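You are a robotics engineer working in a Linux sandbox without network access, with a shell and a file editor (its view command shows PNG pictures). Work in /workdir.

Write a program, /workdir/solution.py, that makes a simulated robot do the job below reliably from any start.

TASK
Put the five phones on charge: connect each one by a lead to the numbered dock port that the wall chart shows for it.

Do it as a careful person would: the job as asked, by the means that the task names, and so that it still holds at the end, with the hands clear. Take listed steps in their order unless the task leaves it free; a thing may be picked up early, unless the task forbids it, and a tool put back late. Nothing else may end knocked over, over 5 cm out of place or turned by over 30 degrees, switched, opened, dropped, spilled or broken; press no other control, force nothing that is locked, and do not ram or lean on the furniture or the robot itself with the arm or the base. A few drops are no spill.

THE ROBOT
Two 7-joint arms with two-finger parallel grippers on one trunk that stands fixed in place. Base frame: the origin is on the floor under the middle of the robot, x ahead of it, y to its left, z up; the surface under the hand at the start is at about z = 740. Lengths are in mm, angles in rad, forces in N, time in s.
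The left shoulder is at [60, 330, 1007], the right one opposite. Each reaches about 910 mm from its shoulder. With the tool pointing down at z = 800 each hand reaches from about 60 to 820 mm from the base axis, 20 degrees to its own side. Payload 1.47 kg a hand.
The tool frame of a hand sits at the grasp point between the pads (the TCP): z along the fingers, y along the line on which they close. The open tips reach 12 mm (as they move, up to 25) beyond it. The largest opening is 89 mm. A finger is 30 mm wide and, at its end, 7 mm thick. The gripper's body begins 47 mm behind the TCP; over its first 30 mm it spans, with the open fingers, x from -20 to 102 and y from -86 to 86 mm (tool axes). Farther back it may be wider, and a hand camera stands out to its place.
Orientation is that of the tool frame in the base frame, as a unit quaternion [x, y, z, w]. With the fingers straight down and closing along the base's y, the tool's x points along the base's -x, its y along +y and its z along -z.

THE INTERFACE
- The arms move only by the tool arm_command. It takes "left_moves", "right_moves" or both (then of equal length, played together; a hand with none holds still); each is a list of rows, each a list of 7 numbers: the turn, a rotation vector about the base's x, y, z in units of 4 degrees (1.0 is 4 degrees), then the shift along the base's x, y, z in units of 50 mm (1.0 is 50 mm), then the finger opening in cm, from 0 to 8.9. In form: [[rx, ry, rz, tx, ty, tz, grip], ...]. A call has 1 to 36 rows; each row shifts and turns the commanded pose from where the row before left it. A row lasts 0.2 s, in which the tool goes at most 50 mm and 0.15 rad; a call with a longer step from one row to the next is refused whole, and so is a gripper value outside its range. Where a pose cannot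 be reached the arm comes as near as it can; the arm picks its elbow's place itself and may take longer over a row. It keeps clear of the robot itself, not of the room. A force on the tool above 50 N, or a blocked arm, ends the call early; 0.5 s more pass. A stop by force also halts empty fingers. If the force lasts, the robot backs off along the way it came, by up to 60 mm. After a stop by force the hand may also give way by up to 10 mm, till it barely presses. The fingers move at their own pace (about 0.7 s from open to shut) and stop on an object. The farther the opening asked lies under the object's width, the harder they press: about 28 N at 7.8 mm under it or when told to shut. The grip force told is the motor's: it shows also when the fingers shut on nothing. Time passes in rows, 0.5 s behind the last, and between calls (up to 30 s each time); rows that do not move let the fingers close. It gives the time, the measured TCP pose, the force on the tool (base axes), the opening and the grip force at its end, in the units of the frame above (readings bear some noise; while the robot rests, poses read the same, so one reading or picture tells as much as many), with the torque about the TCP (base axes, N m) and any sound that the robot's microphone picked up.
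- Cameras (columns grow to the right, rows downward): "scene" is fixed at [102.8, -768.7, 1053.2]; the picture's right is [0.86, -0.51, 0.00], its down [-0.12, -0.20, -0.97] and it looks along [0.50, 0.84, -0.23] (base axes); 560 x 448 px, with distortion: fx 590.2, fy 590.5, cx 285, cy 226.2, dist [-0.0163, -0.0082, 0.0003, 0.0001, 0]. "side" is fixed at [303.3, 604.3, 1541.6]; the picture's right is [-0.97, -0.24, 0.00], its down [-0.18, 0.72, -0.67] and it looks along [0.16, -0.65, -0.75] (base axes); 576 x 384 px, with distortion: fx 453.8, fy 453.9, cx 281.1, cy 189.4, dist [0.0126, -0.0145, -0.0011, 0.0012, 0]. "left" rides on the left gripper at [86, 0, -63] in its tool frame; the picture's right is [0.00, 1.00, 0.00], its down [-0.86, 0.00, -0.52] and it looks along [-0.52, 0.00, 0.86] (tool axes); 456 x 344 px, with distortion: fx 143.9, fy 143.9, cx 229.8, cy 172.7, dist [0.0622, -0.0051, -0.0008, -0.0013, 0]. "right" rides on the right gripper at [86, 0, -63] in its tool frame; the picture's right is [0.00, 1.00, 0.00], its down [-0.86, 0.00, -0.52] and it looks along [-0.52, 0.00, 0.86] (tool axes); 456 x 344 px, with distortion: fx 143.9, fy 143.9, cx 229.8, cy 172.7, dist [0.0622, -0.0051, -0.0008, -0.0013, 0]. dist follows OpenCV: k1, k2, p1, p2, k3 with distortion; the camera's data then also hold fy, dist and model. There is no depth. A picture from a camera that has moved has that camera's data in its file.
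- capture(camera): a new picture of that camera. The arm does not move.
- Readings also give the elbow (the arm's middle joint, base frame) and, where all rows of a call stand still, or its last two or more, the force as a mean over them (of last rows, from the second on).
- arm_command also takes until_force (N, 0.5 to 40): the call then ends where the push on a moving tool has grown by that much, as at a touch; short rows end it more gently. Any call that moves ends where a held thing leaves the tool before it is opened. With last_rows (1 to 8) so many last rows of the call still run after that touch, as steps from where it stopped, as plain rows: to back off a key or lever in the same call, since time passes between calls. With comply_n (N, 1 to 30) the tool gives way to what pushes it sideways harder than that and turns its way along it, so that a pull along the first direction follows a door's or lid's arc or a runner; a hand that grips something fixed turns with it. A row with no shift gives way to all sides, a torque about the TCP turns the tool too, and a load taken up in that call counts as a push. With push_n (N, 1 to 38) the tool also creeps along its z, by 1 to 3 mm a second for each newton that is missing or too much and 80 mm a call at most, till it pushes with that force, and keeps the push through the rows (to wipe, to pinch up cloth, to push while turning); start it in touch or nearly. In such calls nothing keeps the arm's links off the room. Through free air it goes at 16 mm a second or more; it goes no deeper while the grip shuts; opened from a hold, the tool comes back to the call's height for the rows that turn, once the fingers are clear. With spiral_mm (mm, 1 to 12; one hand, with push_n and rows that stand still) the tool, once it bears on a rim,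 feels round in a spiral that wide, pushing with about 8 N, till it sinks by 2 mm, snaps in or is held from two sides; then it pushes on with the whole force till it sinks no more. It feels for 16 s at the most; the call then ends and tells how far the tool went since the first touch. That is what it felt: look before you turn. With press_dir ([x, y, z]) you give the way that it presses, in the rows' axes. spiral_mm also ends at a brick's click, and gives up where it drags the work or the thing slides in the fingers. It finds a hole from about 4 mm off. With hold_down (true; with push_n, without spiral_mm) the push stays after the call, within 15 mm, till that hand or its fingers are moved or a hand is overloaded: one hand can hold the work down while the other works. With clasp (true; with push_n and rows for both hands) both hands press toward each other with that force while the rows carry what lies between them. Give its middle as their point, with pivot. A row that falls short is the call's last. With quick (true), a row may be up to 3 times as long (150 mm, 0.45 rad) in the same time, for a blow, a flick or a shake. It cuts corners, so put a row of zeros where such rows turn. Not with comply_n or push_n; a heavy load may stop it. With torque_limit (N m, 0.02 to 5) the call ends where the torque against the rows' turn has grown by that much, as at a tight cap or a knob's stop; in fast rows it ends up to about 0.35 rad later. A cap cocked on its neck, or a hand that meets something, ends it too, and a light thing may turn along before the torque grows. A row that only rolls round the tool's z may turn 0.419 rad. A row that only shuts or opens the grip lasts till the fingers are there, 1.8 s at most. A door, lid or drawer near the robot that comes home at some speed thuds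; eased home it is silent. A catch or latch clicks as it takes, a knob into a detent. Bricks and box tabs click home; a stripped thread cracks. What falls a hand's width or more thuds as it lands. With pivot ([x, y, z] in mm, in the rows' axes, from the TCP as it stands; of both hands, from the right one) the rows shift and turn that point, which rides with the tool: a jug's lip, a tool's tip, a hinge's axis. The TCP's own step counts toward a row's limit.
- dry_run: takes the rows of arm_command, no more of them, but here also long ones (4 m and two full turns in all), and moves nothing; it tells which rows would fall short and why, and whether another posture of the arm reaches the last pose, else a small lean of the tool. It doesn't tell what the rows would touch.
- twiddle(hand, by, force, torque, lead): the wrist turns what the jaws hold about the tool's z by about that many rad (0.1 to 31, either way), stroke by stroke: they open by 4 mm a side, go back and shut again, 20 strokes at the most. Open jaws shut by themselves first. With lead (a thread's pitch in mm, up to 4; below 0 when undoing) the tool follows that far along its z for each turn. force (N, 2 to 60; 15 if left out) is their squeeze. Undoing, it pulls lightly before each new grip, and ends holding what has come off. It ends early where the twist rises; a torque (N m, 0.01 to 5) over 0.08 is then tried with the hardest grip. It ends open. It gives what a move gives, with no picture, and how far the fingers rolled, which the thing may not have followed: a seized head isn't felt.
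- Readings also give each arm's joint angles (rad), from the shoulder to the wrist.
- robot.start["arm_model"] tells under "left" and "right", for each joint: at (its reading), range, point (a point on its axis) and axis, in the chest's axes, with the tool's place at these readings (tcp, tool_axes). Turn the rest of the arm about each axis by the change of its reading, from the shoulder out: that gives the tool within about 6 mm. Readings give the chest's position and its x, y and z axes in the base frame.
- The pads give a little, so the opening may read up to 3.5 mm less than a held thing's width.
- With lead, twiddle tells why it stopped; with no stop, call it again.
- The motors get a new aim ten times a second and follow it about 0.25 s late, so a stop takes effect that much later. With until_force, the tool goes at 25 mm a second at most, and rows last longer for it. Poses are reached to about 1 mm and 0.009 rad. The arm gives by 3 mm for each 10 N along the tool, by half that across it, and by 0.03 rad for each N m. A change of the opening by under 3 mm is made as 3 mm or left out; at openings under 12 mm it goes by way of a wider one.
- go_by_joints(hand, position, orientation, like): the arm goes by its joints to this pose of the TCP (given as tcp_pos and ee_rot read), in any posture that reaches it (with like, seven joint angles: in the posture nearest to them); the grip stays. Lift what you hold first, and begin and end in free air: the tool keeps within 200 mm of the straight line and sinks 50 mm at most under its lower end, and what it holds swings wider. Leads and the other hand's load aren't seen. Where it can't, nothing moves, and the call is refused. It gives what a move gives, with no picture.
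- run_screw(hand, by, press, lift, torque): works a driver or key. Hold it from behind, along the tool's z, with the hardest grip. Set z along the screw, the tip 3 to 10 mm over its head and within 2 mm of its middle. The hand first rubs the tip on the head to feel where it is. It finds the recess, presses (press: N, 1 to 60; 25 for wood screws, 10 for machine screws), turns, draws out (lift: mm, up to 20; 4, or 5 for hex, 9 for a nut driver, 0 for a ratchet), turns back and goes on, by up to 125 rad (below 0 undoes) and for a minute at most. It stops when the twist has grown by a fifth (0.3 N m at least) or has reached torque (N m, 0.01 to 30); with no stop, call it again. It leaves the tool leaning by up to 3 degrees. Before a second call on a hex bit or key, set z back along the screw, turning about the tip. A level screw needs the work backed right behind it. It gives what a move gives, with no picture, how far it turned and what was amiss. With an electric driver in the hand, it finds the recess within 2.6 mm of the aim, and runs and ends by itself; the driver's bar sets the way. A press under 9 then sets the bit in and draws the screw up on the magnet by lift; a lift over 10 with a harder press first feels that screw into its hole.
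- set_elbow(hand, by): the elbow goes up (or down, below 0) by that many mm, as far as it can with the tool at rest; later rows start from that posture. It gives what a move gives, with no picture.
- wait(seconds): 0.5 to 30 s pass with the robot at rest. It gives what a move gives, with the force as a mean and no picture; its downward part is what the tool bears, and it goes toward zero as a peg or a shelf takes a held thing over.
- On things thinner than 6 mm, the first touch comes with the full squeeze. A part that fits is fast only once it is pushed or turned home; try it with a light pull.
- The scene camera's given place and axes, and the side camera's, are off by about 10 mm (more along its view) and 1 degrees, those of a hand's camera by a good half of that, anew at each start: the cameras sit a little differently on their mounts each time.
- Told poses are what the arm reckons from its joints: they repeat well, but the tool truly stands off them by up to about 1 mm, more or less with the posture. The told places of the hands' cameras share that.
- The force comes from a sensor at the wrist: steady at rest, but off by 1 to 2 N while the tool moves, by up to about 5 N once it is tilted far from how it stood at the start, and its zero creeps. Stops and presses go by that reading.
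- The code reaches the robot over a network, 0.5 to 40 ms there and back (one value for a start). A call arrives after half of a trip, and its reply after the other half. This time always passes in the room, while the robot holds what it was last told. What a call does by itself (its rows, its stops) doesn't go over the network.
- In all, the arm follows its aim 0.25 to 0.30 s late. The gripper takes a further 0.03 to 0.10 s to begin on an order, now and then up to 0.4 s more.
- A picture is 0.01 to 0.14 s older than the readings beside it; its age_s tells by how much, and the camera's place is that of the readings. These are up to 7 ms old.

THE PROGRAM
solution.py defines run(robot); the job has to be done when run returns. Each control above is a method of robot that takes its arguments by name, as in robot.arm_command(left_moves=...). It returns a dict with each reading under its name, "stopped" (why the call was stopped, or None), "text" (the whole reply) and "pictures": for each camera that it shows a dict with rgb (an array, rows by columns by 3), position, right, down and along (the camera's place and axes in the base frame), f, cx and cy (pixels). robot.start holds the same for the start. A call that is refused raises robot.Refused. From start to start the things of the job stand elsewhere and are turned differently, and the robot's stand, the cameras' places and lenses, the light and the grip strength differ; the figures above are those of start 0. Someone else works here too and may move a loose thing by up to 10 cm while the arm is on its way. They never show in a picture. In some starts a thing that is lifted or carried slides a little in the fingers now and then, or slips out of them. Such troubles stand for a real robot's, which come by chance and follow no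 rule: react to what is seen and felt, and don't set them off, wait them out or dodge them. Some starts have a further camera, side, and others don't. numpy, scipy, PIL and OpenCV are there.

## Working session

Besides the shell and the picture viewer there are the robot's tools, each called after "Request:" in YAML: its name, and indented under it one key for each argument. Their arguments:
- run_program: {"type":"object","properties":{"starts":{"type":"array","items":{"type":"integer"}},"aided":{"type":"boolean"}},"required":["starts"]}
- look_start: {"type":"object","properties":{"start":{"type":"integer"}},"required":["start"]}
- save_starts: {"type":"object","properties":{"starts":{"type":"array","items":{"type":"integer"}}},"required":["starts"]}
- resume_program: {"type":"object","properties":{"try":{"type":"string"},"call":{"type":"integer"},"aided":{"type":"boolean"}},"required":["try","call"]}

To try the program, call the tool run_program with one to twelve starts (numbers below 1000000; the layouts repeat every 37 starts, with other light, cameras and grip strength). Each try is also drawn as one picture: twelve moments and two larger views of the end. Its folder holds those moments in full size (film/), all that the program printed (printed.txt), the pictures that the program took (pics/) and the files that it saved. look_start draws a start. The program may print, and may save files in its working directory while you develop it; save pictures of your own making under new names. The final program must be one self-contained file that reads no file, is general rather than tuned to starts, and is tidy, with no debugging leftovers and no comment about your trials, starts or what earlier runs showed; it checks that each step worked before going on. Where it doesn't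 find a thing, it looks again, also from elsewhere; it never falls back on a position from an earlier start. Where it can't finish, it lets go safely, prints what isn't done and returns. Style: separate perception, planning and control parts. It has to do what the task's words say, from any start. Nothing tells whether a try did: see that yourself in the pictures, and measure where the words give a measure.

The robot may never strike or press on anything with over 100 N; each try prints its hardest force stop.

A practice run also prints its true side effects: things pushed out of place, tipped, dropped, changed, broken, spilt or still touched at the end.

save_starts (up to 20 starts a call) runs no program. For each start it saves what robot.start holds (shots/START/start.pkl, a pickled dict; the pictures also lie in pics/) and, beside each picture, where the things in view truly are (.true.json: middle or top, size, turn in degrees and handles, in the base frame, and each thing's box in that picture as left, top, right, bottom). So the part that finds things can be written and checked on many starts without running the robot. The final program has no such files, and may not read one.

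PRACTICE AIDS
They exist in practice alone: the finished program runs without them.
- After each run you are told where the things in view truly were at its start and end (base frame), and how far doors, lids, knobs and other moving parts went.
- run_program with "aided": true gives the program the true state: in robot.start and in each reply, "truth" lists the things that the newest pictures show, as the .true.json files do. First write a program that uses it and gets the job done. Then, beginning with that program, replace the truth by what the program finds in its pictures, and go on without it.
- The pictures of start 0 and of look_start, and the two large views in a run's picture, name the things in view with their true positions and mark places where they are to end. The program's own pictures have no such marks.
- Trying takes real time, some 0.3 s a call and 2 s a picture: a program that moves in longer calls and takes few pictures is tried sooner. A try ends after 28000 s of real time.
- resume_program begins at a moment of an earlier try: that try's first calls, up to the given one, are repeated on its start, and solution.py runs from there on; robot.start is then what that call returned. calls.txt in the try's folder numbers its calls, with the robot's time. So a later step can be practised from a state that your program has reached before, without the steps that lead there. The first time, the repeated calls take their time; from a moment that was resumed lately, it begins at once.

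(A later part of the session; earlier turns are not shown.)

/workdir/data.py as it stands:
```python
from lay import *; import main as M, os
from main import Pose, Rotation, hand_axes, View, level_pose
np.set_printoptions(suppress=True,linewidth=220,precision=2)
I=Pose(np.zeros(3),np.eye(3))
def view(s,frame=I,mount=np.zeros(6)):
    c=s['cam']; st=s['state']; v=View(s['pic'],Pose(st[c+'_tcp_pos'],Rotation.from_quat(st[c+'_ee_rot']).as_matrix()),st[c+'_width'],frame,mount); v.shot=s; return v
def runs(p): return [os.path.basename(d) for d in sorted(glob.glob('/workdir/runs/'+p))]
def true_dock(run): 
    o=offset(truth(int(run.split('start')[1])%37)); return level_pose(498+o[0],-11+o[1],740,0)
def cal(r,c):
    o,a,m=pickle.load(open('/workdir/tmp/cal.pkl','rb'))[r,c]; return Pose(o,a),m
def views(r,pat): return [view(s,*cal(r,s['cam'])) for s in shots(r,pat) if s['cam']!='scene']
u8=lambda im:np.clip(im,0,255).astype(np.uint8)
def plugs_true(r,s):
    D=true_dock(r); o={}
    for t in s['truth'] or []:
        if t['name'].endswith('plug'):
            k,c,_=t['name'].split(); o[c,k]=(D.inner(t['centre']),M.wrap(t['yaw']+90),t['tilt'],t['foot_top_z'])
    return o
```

```bash
cd /workdir && cat src/30_view.py src/45_plugs.py && cat dev/dbg.py dev/wrap.py && cat t_plan.py && cat sm.py
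```

```text
# ======================================================================================
# Perception: cameras
# ======================================================================================

CAMERA_IN_HAND = np.array([86.3, 0.0, -62.9])


def plane_grid(origin, across, down, size, step):
    """Points of a plane, rows by columns by 3, starting at its origin."""
    columns, rows = (np.arange(round(length / step)) * step for length in size)
    return (np.asarray(origin, float) + columns[None, :, None] * np.asarray(across, float)
            + rows[:, None, None] * np.asarray(down, float))


class View:
    """A picture of a hand's camera, with the means to look up points of the room in it."""

    def __init__(self, picture, hand_in_base, opening, frame, mount):
        self.rgb = picture["rgb"].astype(np.float32)
        self.grey = self.rgb.mean(axis=2)
        self.focal = np.array([picture["f"], picture.get("fy", picture["f"])])
        self.centre = np.array([picture["cx"], picture["cy"]])
        self.distortion = np.array(picture.get("dist", np.zeros(5)), float)
        self.hand_in_base, self.opening = hand_in_base, opening
        told = np.array([picture["right"], picture["down"], picture["along"]]).T
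        self.told_axes = hand_in_base.axes.T @ Rotation.from_matrix(told).as_matrix()
        self.place(frame, mount)

    def place(self, frame, mount):
        """Work in this frame, with this error of the mount (shift and turn in the hand's axes)."""
        tweak = Rotation.from_rotvec(np.radians(mount[3:])).as_matrix()
        self.hand = frame.inverse() @ self.hand_in_base
        self.camera = self.hand @ Pose(CAMERA_IN_HAND + mount[:3], tweak @ self.told_axes)
        return self

    def project(self, points):
        ray = self.camera.inner(points)
        depth = np.maximum(ray[..., 2], 1e-3)
        x, y = ray[..., 0] / depth, ray[..., 1] / depth
        k1, k2, p1, p2, k3 = self.distortion
        r2 = np.minimum(x * x + y * y, 6.0)
        gain = 1 + r2 * (k1 + r2 * (k2 + r2 * k3))
        bent = np.stack([x * gain + 2 * p1 * x * y + p2 * (r2 + 2 * x * x),
                         y * gain + 2 * p2 * x * y + p1 * (r2 + 2 * y * y)], axis=-1)
        return bent * self.focal + self.centre

    def sample(self, points, image=None):
        """The picture (or an image of its size) at a grid of points."""
        pixels = self.project(points).clip(-10, 5000).astype(np.float32)
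        return cv2.remap(self.rgb if image is None else image, pixels[..., 0], pixels[..., 1],
                         cv2.INTER_LINEAR, borderMode=cv2.BORDER_REPLICATE)

    def shows(self, points):
        """Which points lie in the picture and aren't hidden by the gripper."""
        pixels = self.project(points)
        inside = ((pixels > 2) & (pixels < np.array(self.grey.shape[::-1]) - 3)).all(axis=-1)
        eye = self.hand.inner(self.camera.origin)
        ray = self.hand.inner(points) - eye
        reach = (FINGER_WIDTH / 2 - eye[0]) / np.minimum(ray[..., 0], -1e-6)
        y, z = eye[1] + reach * ray[..., 1], eye[2] + reach * ray[..., 2]
        outline = np.interp(FINGER_LENGTH - z + 2, *FINGER_PROFILE, right=400) + 4
        return inside & ~((z < FINGER_LENGTH + 2) & (np.abs(y) < self.opening / 2 + outline))


def find_edges(view, points, normals, along, reach):
    """Where the picture turns from dark to light near each point, on the way along its normal."""
    pixels = view.project(points)
    tangent = view.project(points + 0.5 * along) - pixels
    across = tangent[:, ::-1] * [-1, 1] / np.linalg.norm(tangent, axis=1)[:, None]
    across *= np.sign(((view.project(points + 0.5 * normals) - pixels) * across).sum(axis=1))[:, None]
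    steps = np.arange(-reach - 2, reach + 2.01, 0.25)
    line = pixels[:, None] + steps[None, :, None] * across[:, None]
    profile = ndimage.map_coordinates(view.grey, [line[..., 1], line[..., 0]], order=3, mode="nearest")
    slope = 4 * ndimage.gaussian_filter1d(profile, 2.0, axis=1, order=1)
    best = slope[:, 8:-8].argmax(axis=1) + 8
    before, peak, after = (slope[np.arange(len(best)), best + k] for k in (-1, 0, 1))
    offset = steps[best] + 0.125 * (before - after) / np.minimum(before - 2 * peak + after, -1e-6)
    good = (peak > 0.08 * np.median(view.grey)) & (best > 8) & (best < len(steps) - 9)
    return pixels + offset[:, None] * across, across, good


# ======================================================================================
# Perception: plugs and cords on the table
# ======================================================================================

@dataclass
class Plug:
    """A loose plug. `fit` tells how well the picture bears it out, up to 1."""
    lead: Lead
    kind: PlugKind
    centre: np.ndarray
    yaw: float
    on_edge: bool = False
    fit: float = 0.0
    support: float = 0.0

    @property
    def width(self):
        return self.kind.height if self.on_edge else self.kind.width

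    @property
    def height(self):
        return self.kind.width if self.on_edge else self.kind.height

    @property
    def pose(self):
        return level_pose(*self.centre[:2], 0, self.yaw)


def colour_gap(rgb, colour, shades):
    """How far each pixel is from the nearest shade of a colour."""
    colour = np.float32(colour)
    shade = np.clip(rgb @ colour / (colour @ colour), *shades)
    return np.linalg.norm(rgb - shade[..., None] * colour, axis=-1)


def disc(radius):
    return cv2.getStructuringElement(cv2.MORPH_ELLIPSE, (2 * round(radius) + 1,) * 2)


def without_specks(mask, least):
    parts, _ = ndimage.label(mask, np.ones((3, 3)))
    return mask & (np.bincount(parts.ravel())[parts] >= least)


def box_corners(low, high):
    return np.stack(np.meshgrid(*zip(low, high)), axis=-1).reshape(-1, 3)


class TablePatch:
    """One view laid flat on the table: rows run along x, columns along y.

    `evidence` holds, for each lead and for metal, a map that is near 1 on it, near -1 on bare
    table, and near 0 where something else is in the way.
    """

    def __init__(self, view, low, high, step, hidden=(), level=4.5):
        self.eye, self.low, self.step, self.level = view.camera.origin, np.array(low, float), step, level
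        self.grid = plane_grid([*low, level], [0, 1, 0], [1, 0, 0], (high[1] - low[1], high[0] - low[0]), step)
        rgb = view.sample(self.grid)
        seen = view.shows(self.grid) & (self.grid[..., 0] < -2)
        for corners in hidden:
            cover = np.zeros(seen.shape, np.uint8)
            cv2.fillConvexPoly(cover, cv2.convexHull(np.int32(self.cell(self.cast(corners)))), 1)
            seen &= cover == 0
        self.colour = rgb / self._table_colour(rgb, seen)

        table = colour_gap(self.colour, (1, 1, 1), TABLE_SHADES)
        gaps = {lead: colour_gap(self.colour, lead.colour, lead.shades) for lead in LEADS}
        nearest = np.min(list(gaps.values()), axis=0)
        strange = (table > 0.08) | (nearest < table)
        bulky = cv2.morphologyEx(np.uint8(strange & seen), cv2.MORPH_OPEN, disc(16 / step))
        self.known = seen & (cv2.dilate(bulky, disc(4 / step)) == 0)
        bluish = seen & (self.colour[..., 0] < 0.65 * self.colour[..., 1]) & (self.colour[..., 2] > 0.5)
        self.bottle = self.grid[cv2.erode(np.uint8(bluish), disc(2 / step)) > 0][::10]
        self.taken = without_specks(self.known & (nearest < table), 40 / step ** 2)
        gaps["metal"] = colour_gap(self.colour, METAL_COLOUR, METAL_SHADES)
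        self.evidence = {}
        for name, gap in gaps.items():
            own = np.clip(1.5 * (table - gap) / (table + gap + 0.01), -1, 1)
            other = (nearest < 0.5 * table) & (gap > nearest + 0.05)
            self.evidence[name] = np.float32(np.where(self.known, np.where(other, -0.4, own), -0.1))

    def _table_colour(self, rgb, seen):
        """The colour that the bare table has in each place."""
        near = (seen & (np.linalg.norm(self.grid[..., :2] - self.eye[:2], axis=-1) < 150)
                & (np.abs(self.grid[..., 1] - PHONE_Y.mean()) < (BAYS + 1) * PITCH / 2) & (self.grid[..., 0] > -250))
        typical = np.median(rgb[near if near.any() else np.ones_like(seen)], axis=0)
        bare = np.float32(seen & (colour_gap(rgb / typical, (1, 1, 1), (0.7, 1.25)) < 0.045))
        bare = cv2.erode(bare, disc(1.5 / self.step))
        size = (round(30 / self.step),) * 2
        weight = cv2.blur(cv2.blur(bare, size), size)[..., None]
        return (cv2.blur(cv2.blur(rgb * bare[..., None], size), size) + 0.01 * typical) / (weight + 0.01)

    def cast(self, points):
        """Where the camera sees points of the room against this patch."""
        ray = np.asarray(points, float) - self.eye
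        return self.eye + ray * ((self.level - self.eye[2]) / ray[..., 2:])

    def slant(self, pose):
        """How obliquely the camera sees a place, along and across its heading."""
        return pose.inner(self.eye)[:2] / (self.eye[2] - self.level)

    def cell(self, points):
        return np.float32((points[..., 1::-1] - self.low[::-1]) / self.step)

    def clutter(self, plug, cord=()):
        """What else lies on the table, or above it, besides this plug and this stretch of cord."""
        own = np.zeros(self.taken.shape, np.uint8)
        if len(cord):
            cv2.polylines(own, [np.int32(self.cell(cord).round())], False, 1, round(7.5 / self.step))
        for _, start, end, half in plug_boxes(plug.kind, plug.on_edge, self.slant(plug.pose)):
            corners = plug.pose.outer(box_corners([start - 2.5, -half - 2.5, 0], [end + 2.5, half + 2.5, 0]))
            cv2.fillConvexPoly(own, cv2.convexHull(np.int32(self.cell(corners).round())), 1)
        return self.taken & (own == 0)

    def sample(self, image, points, outside=0.0):
        cells = self.cell(points)
        return cv2.remap(np.float32(image), cells[..., 0], cells[..., 1], cv2.INTER_LINEAR, borderValue=outside)


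def plug_boxes(kind, on_edge, slant):
    """The plug's outline as boxes (is metal, from, to, half width), seen at a slant (along, across)."""
    width, height = (kind.height, kind.width) if on_edge else (kind.width, kind.height)
    tip_width, tip_height = (kind.tip_height, kind.tip_width) if on_edge else (kind.tip_width, kind.tip_height)
    along, across = np.abs(slant) / 2
    rear, front = kind.rear - along * height, kind.front + along * height
    relief = min(kind.rear - RELIEF_LENGTH, rear - 1)
    return [(False, rear, front, width / 2 + across * height),
            (False, relief, rear, RELIEF_WIDTH / 2),
            (False, relief - 9, relief, CORD_WIDTH / 2),
            (True, front, max(kind.tip + along * tip_height, front + 1), tip_width / 2 + across * tip_height)]


def fit_plug(patch, lead, shapes, centre, yaws, reach, step):
    """For each shape (kind, on edge), the place within reach of `centre` that the patch best bears out."""
    count, margin = round(reach / step), round(36 / step)
    side = (2 * (count + margin) + 1) * step
    best = {}
    for yaw in yaws:
        frame = level_pose(*centre[:2], 0, yaw)
        grid = frame.outer(plane_grid([(step - side) / 2] * 2 + [0], [0, 1, 0], [1, 0, 0], (side, side), step))
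        sums = [cv2.integral(patch.sample(patch.evidence[name], grid, -0.1)) for name in (lead, "metal")]
        for kind, on_edge in shapes:
            support, area = 0.0, 0.0
            for metal, start, end, half in plug_boxes(kind, on_edge, patch.slant(frame)):
                first, last = (margin + round(place / step + 0.5) for place in (start, end))
                right, left = margin - round(half / step - 0.5), margin + round(half / step - 0.5) + 1
                corners = [sums[metal][row:row + 2 * count + 1, column:column + 2 * count + 1]
                           for row in (first, last) for column in (right, left)]
                weight = step ** 2 * (0.6 if metal else 1.0)
                support = support + weight * (corners[0] - corners[1] - corners[2] + corners[3])
                area += weight * (last - first) * (left - right)
            row, column = np.unravel_index(support.argmax(), support.shape)
            found = float(support[row, column])
            if (kind, on_edge) not in best or found > best[kind, on_edge].support:
                place = frame.outer([(row - count) * step, (column - count) * step, 0])
                best[kind, on_edge] = Plug(lead, kind, place, float(wrap(yaw)), on_edge, found / area, found)
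    return list(best.values())


def plug_spots(patch, lead):
    """Places where the lead's colour is thicker than a cord, the best first."""
    size = round(8 / patch.step) | 1
    thick = cv2.blur(cv2.blur(patch.evidence[lead], (size, size)), (size, size))
    spots = []
    while len(spots) < 5 and thick.max() > 0.1:
        spots.append(patch.grid[np.unravel_index(thick.argmax(), thick.shape)])
        thick[np.linalg.norm(patch.grid - spots[-1], axis=-1) < 18] = -1
    return spots


def find_plugs(patch, lead, shapes):
    """The best fit of each shape, at each place that may hold a plug of this lead."""
    found = []
    for spot in plug_spots(patch, lead):
        rough = max(fit_plug(patch, lead, shapes, spot, np.arange(0, 360, 10), 10, 1.0), key=lambda plug: plug.support)
        found += fit_plug(patch, lead, shapes, rough.centre, rough.yaw + np.arange(-10, 11, 2), 5, 0.5)
    return found


def joined_plug_corners(kind, socket):
    """The corners of the room that a plug takes up in its socket."""
    back = kind.travel - kind.tip + kind.rear - RELIEF_LENGTH
    half = np.array([0, kind.width / 2 + 3, kind.height / 2 + 2])
    return box_corners(socket - half + [back, 0, 0], socket + half)


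def locate_ends(patches, lead, expected, doubted=()):
    """The likeliest places of a lead's loose plugs, by kind. A plug that doesn't show is left out.

    `expected` maps each kind to the plug as last known, or to None. Places in `doubted` count less.
    """
    options = {kind: [(0.0, None)] for kind in expected}
    for patch in patches if expected else ():
        for plug in find_plugs(patch, lead, [(kind, False) for kind in expected]):
            before = expected[plug.kind]
            moved = 0.0 if before is None else np.linalg.norm(plug.centre - before.centre)
            doubts = sum(np.linalg.norm(plug.centre - place) < 12 for place in doubted)
            value = plug.support * np.interp(moved, [10, 60], [1, 0.7]) * 0.5 ** doubts
            if plug.fit > 0.22 and doubts < 3:
                options[plug.kind].append((value / (1 + (patch.slant(plug.pose) ** 2).sum()), plug))

    def worth(choice):
        plugs = [plug for _, plug in choice if plug is not None]
        apart = np.linalg.norm(plugs[0].centre - plugs[1].centre) if len(plugs) == 2 else 50.0
        return sum(value for value, _ in choice) * np.interp(apart, [9, 10, 250, CORD_LENGTH], [0, 1, 1, 0.7])

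    return {plug.kind: plug for _, plug in max(product(*options.values()), key=worth) if plug is not None}


def measure_joint(view, lead, kind, seated_place):
    """How far a plug stands out of its socket, or None if it isn't there."""
    patch = TablePatch(view, seated_place[:2] - [110, 90], seated_place[:2] + [30, 90], 0.5, level=seated_place[2])
    plug, = fit_plug(patch, lead, [(kind, False)], seated_place - [6, 0, 0], np.arange(-6, 7, 2), 10, 0.25)
    out, aside = seated_place[:2] - plug.centre[:2]
    print("JOINT", lead.name, kind.name, round(out, 1), round(aside, 1), round(plug.fit, 2))
    return float(out) if plug.fit > 0.2 and abs(aside) < 4 and out < kind.travel + 2 else None


def measure_plug(patch, rough):
    """A plug that is roughly known, measured in a close view; it may turn out to lie on its edge."""
    kind = rough.kind
    shapes = [(kind, False)] + [(kind, True)] * (kind.width != kind.height)
    fits = fit_plug(patch, rough.lead, shapes, rough.centre, rough.yaw + np.arange(-5, 5.1, 1), 4, 0.25)
    return max(fits, key=lambda fit: fit.support)


def trace_cord(patch, plug, length=130.0, step=4.0):
    """Points along the cord from the plug's relief on, for as far as it can be followed."""
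    paths = plug.pose.outer([[[plug.kind.rear - RELIEF_LENGTH, 0, 0]]])
    yaws, scores = np.array([plug.yaw + 180.0]), np.zeros(1)
    bends = np.arange(-16.0, 16.1, 4.0)
    for _ in range(round(length / step)):
        yaws = (yaws[:, None] + bends).ravel()
        paths = np.repeat(paths, len(bends), axis=0)
        ends = paths[:, -1:] + step * np.c_[np.cos(np.radians(yaws)), np.sin(np.radians(yaws)), 0 * yaws][:, None]
        scores = (scores[:, None] - (bends / 16) ** 2).ravel() + patch.sample(patch.evidence[plug.lead], ends)[:, 0]
        best = np.argsort(-scores)[:150]
        paths, yaws, scores = np.concatenate([paths, ends], axis=1)[best], yaws[best], scores[best]
    seen = np.cumsum(patch.sample(patch.evidence[plug.lead], paths[:1])[0] - 0.05)
    return paths[0, :int(seen.argmax()) + 1]

np.set_printoptions(suppress=True, linewidth=200, precision=1)
def _true(arm, task):
    t = arm.robot.truth.get(f'{task.kind.name} {task.lead.name} plug')
    return t and (arm.frame.inner(t['centre']), float(wrap(t['yaw'] + 90)), t['tilt'], t['foot_top_z'])
def DEV(what, *a):
    if what == 'state':
        job = a[0]; arm = job.arms.left; out = []
        for t in job.tasks:
            tr = _true(arm, t); n = t.lead.name[:2] + t.kind.name[0].upper()
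            if t.joined: continue
            if t.plug is None: out.append(f'{n} ?{tr and tr[0]}'); continue
            bad = tr and (np.linalg.norm(tr[0][:2] - t.plug.centre[:2]) > 5 or abs(wrap(tr[1] - t.plug.yaw)) > 12)
            out.append(f'{n} {t.plug.centre[0]:.0f},{t.plug.centre[1]:.0f},{t.plug.yaw:.0f}' + (f' WRONG{tr[:2]}' if bad else ''))
        print('STATE', ' | '.join(out))
    elif what == 'after':
        job = a[0]; arm = job.arms.left if job.arms.right.parked else job.arms.right; arm.robot.tag = what; arm.look(); arm.robot.tag = ''
    elif what == 'inspect':
        arm, t, patch = a; tr = _true(arm, t); p = t.plug
        print('INSPECT', patch is not None, p.centre[:2], round(p.yaw), 'EDGE' * p.on_edge, round(p.fit, 2), 'err', *((p.pose.inner(tr[0])[:2], round(wrap(tr[1] - p.yaw)), tr[3]) if tr else ()))
    elif what in ('pre',):
        arm, t = a; arm.robot.tag = what; arm.look(); arm.robot.tag = ''; tr = _true(arm, t)
        if tr: print('HELD', what, arm.pose.inner(tr[0]), tr[1:])


# ---- development recorder
import sys as _sys, pickle as _pickle, traceback as _tb, time as _time
class _Rec:
    def __init__(s, robot):
        s.r = robot; s.start = robot.start; s.Refused = robot.Refused; s.n = 0; s.calls = 0; s.last = robot.start; s.tag = ''; s.truth = {}
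        for t in robot.start.get('truth') or []: s.truth[t['name']] = t
    def __getattr__(s, name):
        f = getattr(s.r, name)
        def call(**k):
            try: r = f(**k)
            except s.Refused as e:
                print('   REFUSED', name, str(e)[:300]); raise
            s.calls += 1
            for t in r.get('truth') or []: s.truth[t['name']] = t
            if name == 'capture':
                s.n += 1; c = k['camera']
                tag = s.tag or _sys._getframe(2).f_code.co_name
                _pickle.dump(dict(pic=r['pictures'][c], truth=r.get('truth'), state={a: b for a, b in s.last.items() if a not in ('pictures', 'text', 'truth')}, cam=c, tag=tag), open(f'shot_{s.n:03d}_{c}_{tag}.pkl', 'wb'))
                print(f'   #{s.calls} shot {s.n} {c} {tag}')
            elif name == 'dry_run': print('   dry', r['text'][:200])
            else:
                s.last = r; h = k.get('hand') or ('left' if 'left_moves' in k else 'right')
                R = Rotation.from_quat(r[h + '_ee_rot']).as_matrix() @ np.diag([-1., 1, -1])
                ex = [l for l in r['text'].split('\n') if l and not l.startswith(('left_', 'right_', 'chest', 'time_s', 'right joints', 'left joints', 'stops so far'))]
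                ex = ['TOUCH' if 'changed by as much' in l else l for l in ex]
                print(f"   #{s.calls} {name[:3]} {h[0]} t{r['time_s']:.0f}", r[h + '_tcp_pos'], Rotation.from_matrix(R).as_euler('ZYX', degrees=True).round(1).tolist(), 'F', r.get(h + '_mean force', r[h + '_contact_force']), 'w', r[h + '_width'], 'q', np.round(r[h + '_joint angles'], 1).tolist() if name != 'arm_command' else round(r[h + '_joint angles'][6], 1), ' | '.join(ex)[:160])
            return r
        return call
_run = globals().get('run')
def run(robot):
    _sys.stdout = open('log.txt', 'w', buffering=1); t0 = _time.time()
    try: (globals().get('dev_run') or _run)(_Rec(robot))
    except Exception: _tb.print_exc(file=_sys.stdout)
    print('REAL', round(_time.time() - t0), 'cpu', round(_time.process_time()))
from data import *
bays=[M.Bay(None,0,w) for w in (9,9.2,9.7,8.7,4.1)]
for n in range(37):
    t=truth(n); o=offset(t); D=np.array([498+o[0],-11+o[1]]); plugs=[]
    for l in M.LEADS:
        for k in (M.WIDE,l.phone_plug):
            p=t[f'{k.name} {l.name} plug']; y=M.wrap(p['yaw']+90)
            plugs.append(M.Plug(l,k,np.r_[np.array(p['centre'][:2])-D,0],y if abs(y)<90 else M.wrap(y+180)))
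    T=M.plan_tasks(bays,[1,3,0,4,2],plugs)
    for x in T: x.plug=[p for p in plugs if p.lead is x.lead and p.kind is x.kind][0]
    out=[]
    for i in range(30):
        x,pl=M.next_step(T)
        if x is None: break
        nm=lambda x:x.lead.name[:2]+x.kind.name[0].upper()
        cov=[]
        out.append((nm(x) if pl is None else nm(x).lower()+f'{pl.centre[1]:.0f}')+''.join('!'+nm(c) for c in cov))
        if pl is None: x.joined=True; x.plug=None
        else: x.plug=pl; x.shifts+=1
    print(n,len(out),*out,'  ',' '.join(f'{p.centre[1]:.0f}' for p in plugs))
import sys,glob,re
for d in sorted(glob.glob('/workdir/runs/'+sys.argv[1])):
    print('==',d.split('/')[-1]); out=''
    for l in open(d+'/log.txt'):
        l=l.rstrip()
        if l.startswith('   #'):
            if 'pop' in l or 'passed its limit' in l or 'out of reach' in l or 'left the' in l or 'thud' in l or 'block' in l: out+=' !!'+l.split()[0]+' '+re.sub(r'.* q (\[.*?\]|\S+) ','',l)[:70]
            continue
        if l.startswith(('dock','cal','chart','HELD','JOINT')) and '-v' not in sys.argv: continue
        if l.startswith('STATE') and '-s' not in sys.argv:
            w=[x for x in l[6:].split(' | ') if '?' in x]
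            if w: out+=' MISSING '+' '.join(w)
            continue
        l=re.sub(r"(\w\w)\w+ lead's (\w)\w+ plug into (phone . from the left|port .)",lambda m:m[1]+m[2].upper() if l.startswith('TASK') else '',l)
        l=re.sub(r'\s+',' ',l).replace('[ ','[').replace(' ]',']').replace('. ',' ').replace('.]',']').replace(' 0]',']').replace('[740.0, 749.0]','').replace('[740.0, 748.0]','').replace('INSPECT True','I').replace('crowding','c').replace('width','w').replace('None','')
        if l.startswith(('TASK','STATE','REAL','Not','Stop','Trace')): print(out); out=l.replace('TASK ','')
        else: out+=' '+l
    print(out)
```

```bash
cd /workdir && ls && ls runs && cat t_lay.py rv.py ed.py && ls tmp | head -50
```

```text
__pycache__
cam.py
data.py
dev
ed.py
explib.py
fit1.py
lay.py
main.py
mk.py
pics
pr.sh
runs
rv.py
shots
sm.py
solution.py
src
start0
t_cal.py
t_chart.py
t_close.py
t_ev.py
t_hold.py
t_joint.py
t_lay.py
t_plan.py
t_plug.py
t_push.py
tmp
tools.py
003_start0
004_start0
005_start0
006_start0
007_start0
008_start0
009_start0
009_start7
010_start10
011_start58
011_start61
011_start63
011_start68
011_start69
011_start71
012_start0
012_start11
012_start18
012_start3
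013_start0
013_start11
013_start18
013_start3
014_start1
014_start2
014_start21
014_start32
015_start10
015_start2
015_start21
015_start22
015_start24
015_start26
from data import *
ims=[]
for n in range(37):
    t=truth(n); o=offset(t); D=np.array([498+o[0],-11+o[1]])
    im=np.full((125,250,3),235,np.uint8); px=lambda p:np.int32(np.c_[(345-p[:,1])/2.6,(5-p[:,0])/2.6]*8)
    for l in M.LEADS:
        P=[]
        for k in (M.WIDE,l.phone_plug):
            p=t[f'{k.name} {l.name} plug']; y=M.wrap(p['yaw']+90); y=y if abs(y)<90 else M.wrap(y+180)
            P.append(M.level_pose(*(np.array(p['centre'][:2])-D),0,y))
        a=P[0].outer([-185,0,0]); b=P[1].outer([-185,0,0]); m=(P[0].outer([-212,0,0])+P[1].outer([-212,0,0]))/2
        c={'white':(255,170,0),'black':(0,0,0),'purple':(130,50,190),'pink':(255,90,150),'grey':(60,140,140)}[l.name]
        cv2.polylines(im,[px(np.array([P[0].origin,a,m,b,P[1].origin]))],False,c,1,cv2.LINE_AA,3)
        for p,w in zip(P,(5,3)): cv2.polylines(im,[px(p.outer([[-12,0,0],[16,0,0]]))],False,c,w,cv2.LINE_AA,3)
    cv2.putText(im,str(n),(2,12),0,.45,(200,0,0)); im[-1]=0; im[:,-1]=0; ims.append(im)
save('a',grid(ims,5))
from data import *
import re,sys
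def calib(r):
    out={}
    for c in('left','right'):
        V=[view(s) for s in shots(r,f'*{c}_calibrate_arm')][-6:]
        F,m,e=M.calibrate(V[:-1],V[-1],true_dock(r)); out[r,c]=(F.origin,F.axes,m)
    p=pickle.load(open('/workdir/tmp/cal.pkl','rb')); p.update(out); pickle.dump(p,open('/workdir/tmp/cal.pkl','wb'))
def need(r):
    if (r,'left') not in pickle.load(open('/workdir/tmp/cal.pkl','rb')): calib(r)
def top(V,step=1.6):
    g=M.plane_grid([50,340,20],[0,-1,0],[-1,0,0],(640,290),step)
    Y=np.array([v.camera.origin[1] for v in V]); k=np.abs(g[...,1][...,None]-Y).argmin(-1)
    im=np.zeros(g.shape)
    for i,v in enumerate(V): im[k==i]=v.sample(g)[k==i]
    return u8(im)
if __name__=='__main__':
    r=runs(sys.argv[1])[-1]; need(r); V=views(r,'*survey'); a,b=int(sys.argv[2]),int(sys.argv[3])
    save('a',grid([top(V[4*i:4*i+4]) for i in range(a,min(b,len(V)//4))],3))
def sub(f,*pairs):
    f='/workdir/src/'+f if '/' not in f else f
    s=open(f).read()
    for a,b in zip(pairs[::2],pairs[1::2]):
        assert s.count(a)==1,(f,a,s.count(a))
        s=s.replace(a,b)
    open(f,'w').write(s)
def between(f,a,b,new):
    f='/workdir/src/'+f
    s=open(f).read(); i=s.index(a); j=s.index(b,i) if b else len(s)
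    open(f,'w').write(s[:i]+new+s[j:])
a.png
b.png
c.png
cal.pkl
m0.npy
m0.png
m1.png
m2.png
m3.png
s0_left.png
s0_right.png
s0_scene.png
s0_side.png
v.py
```

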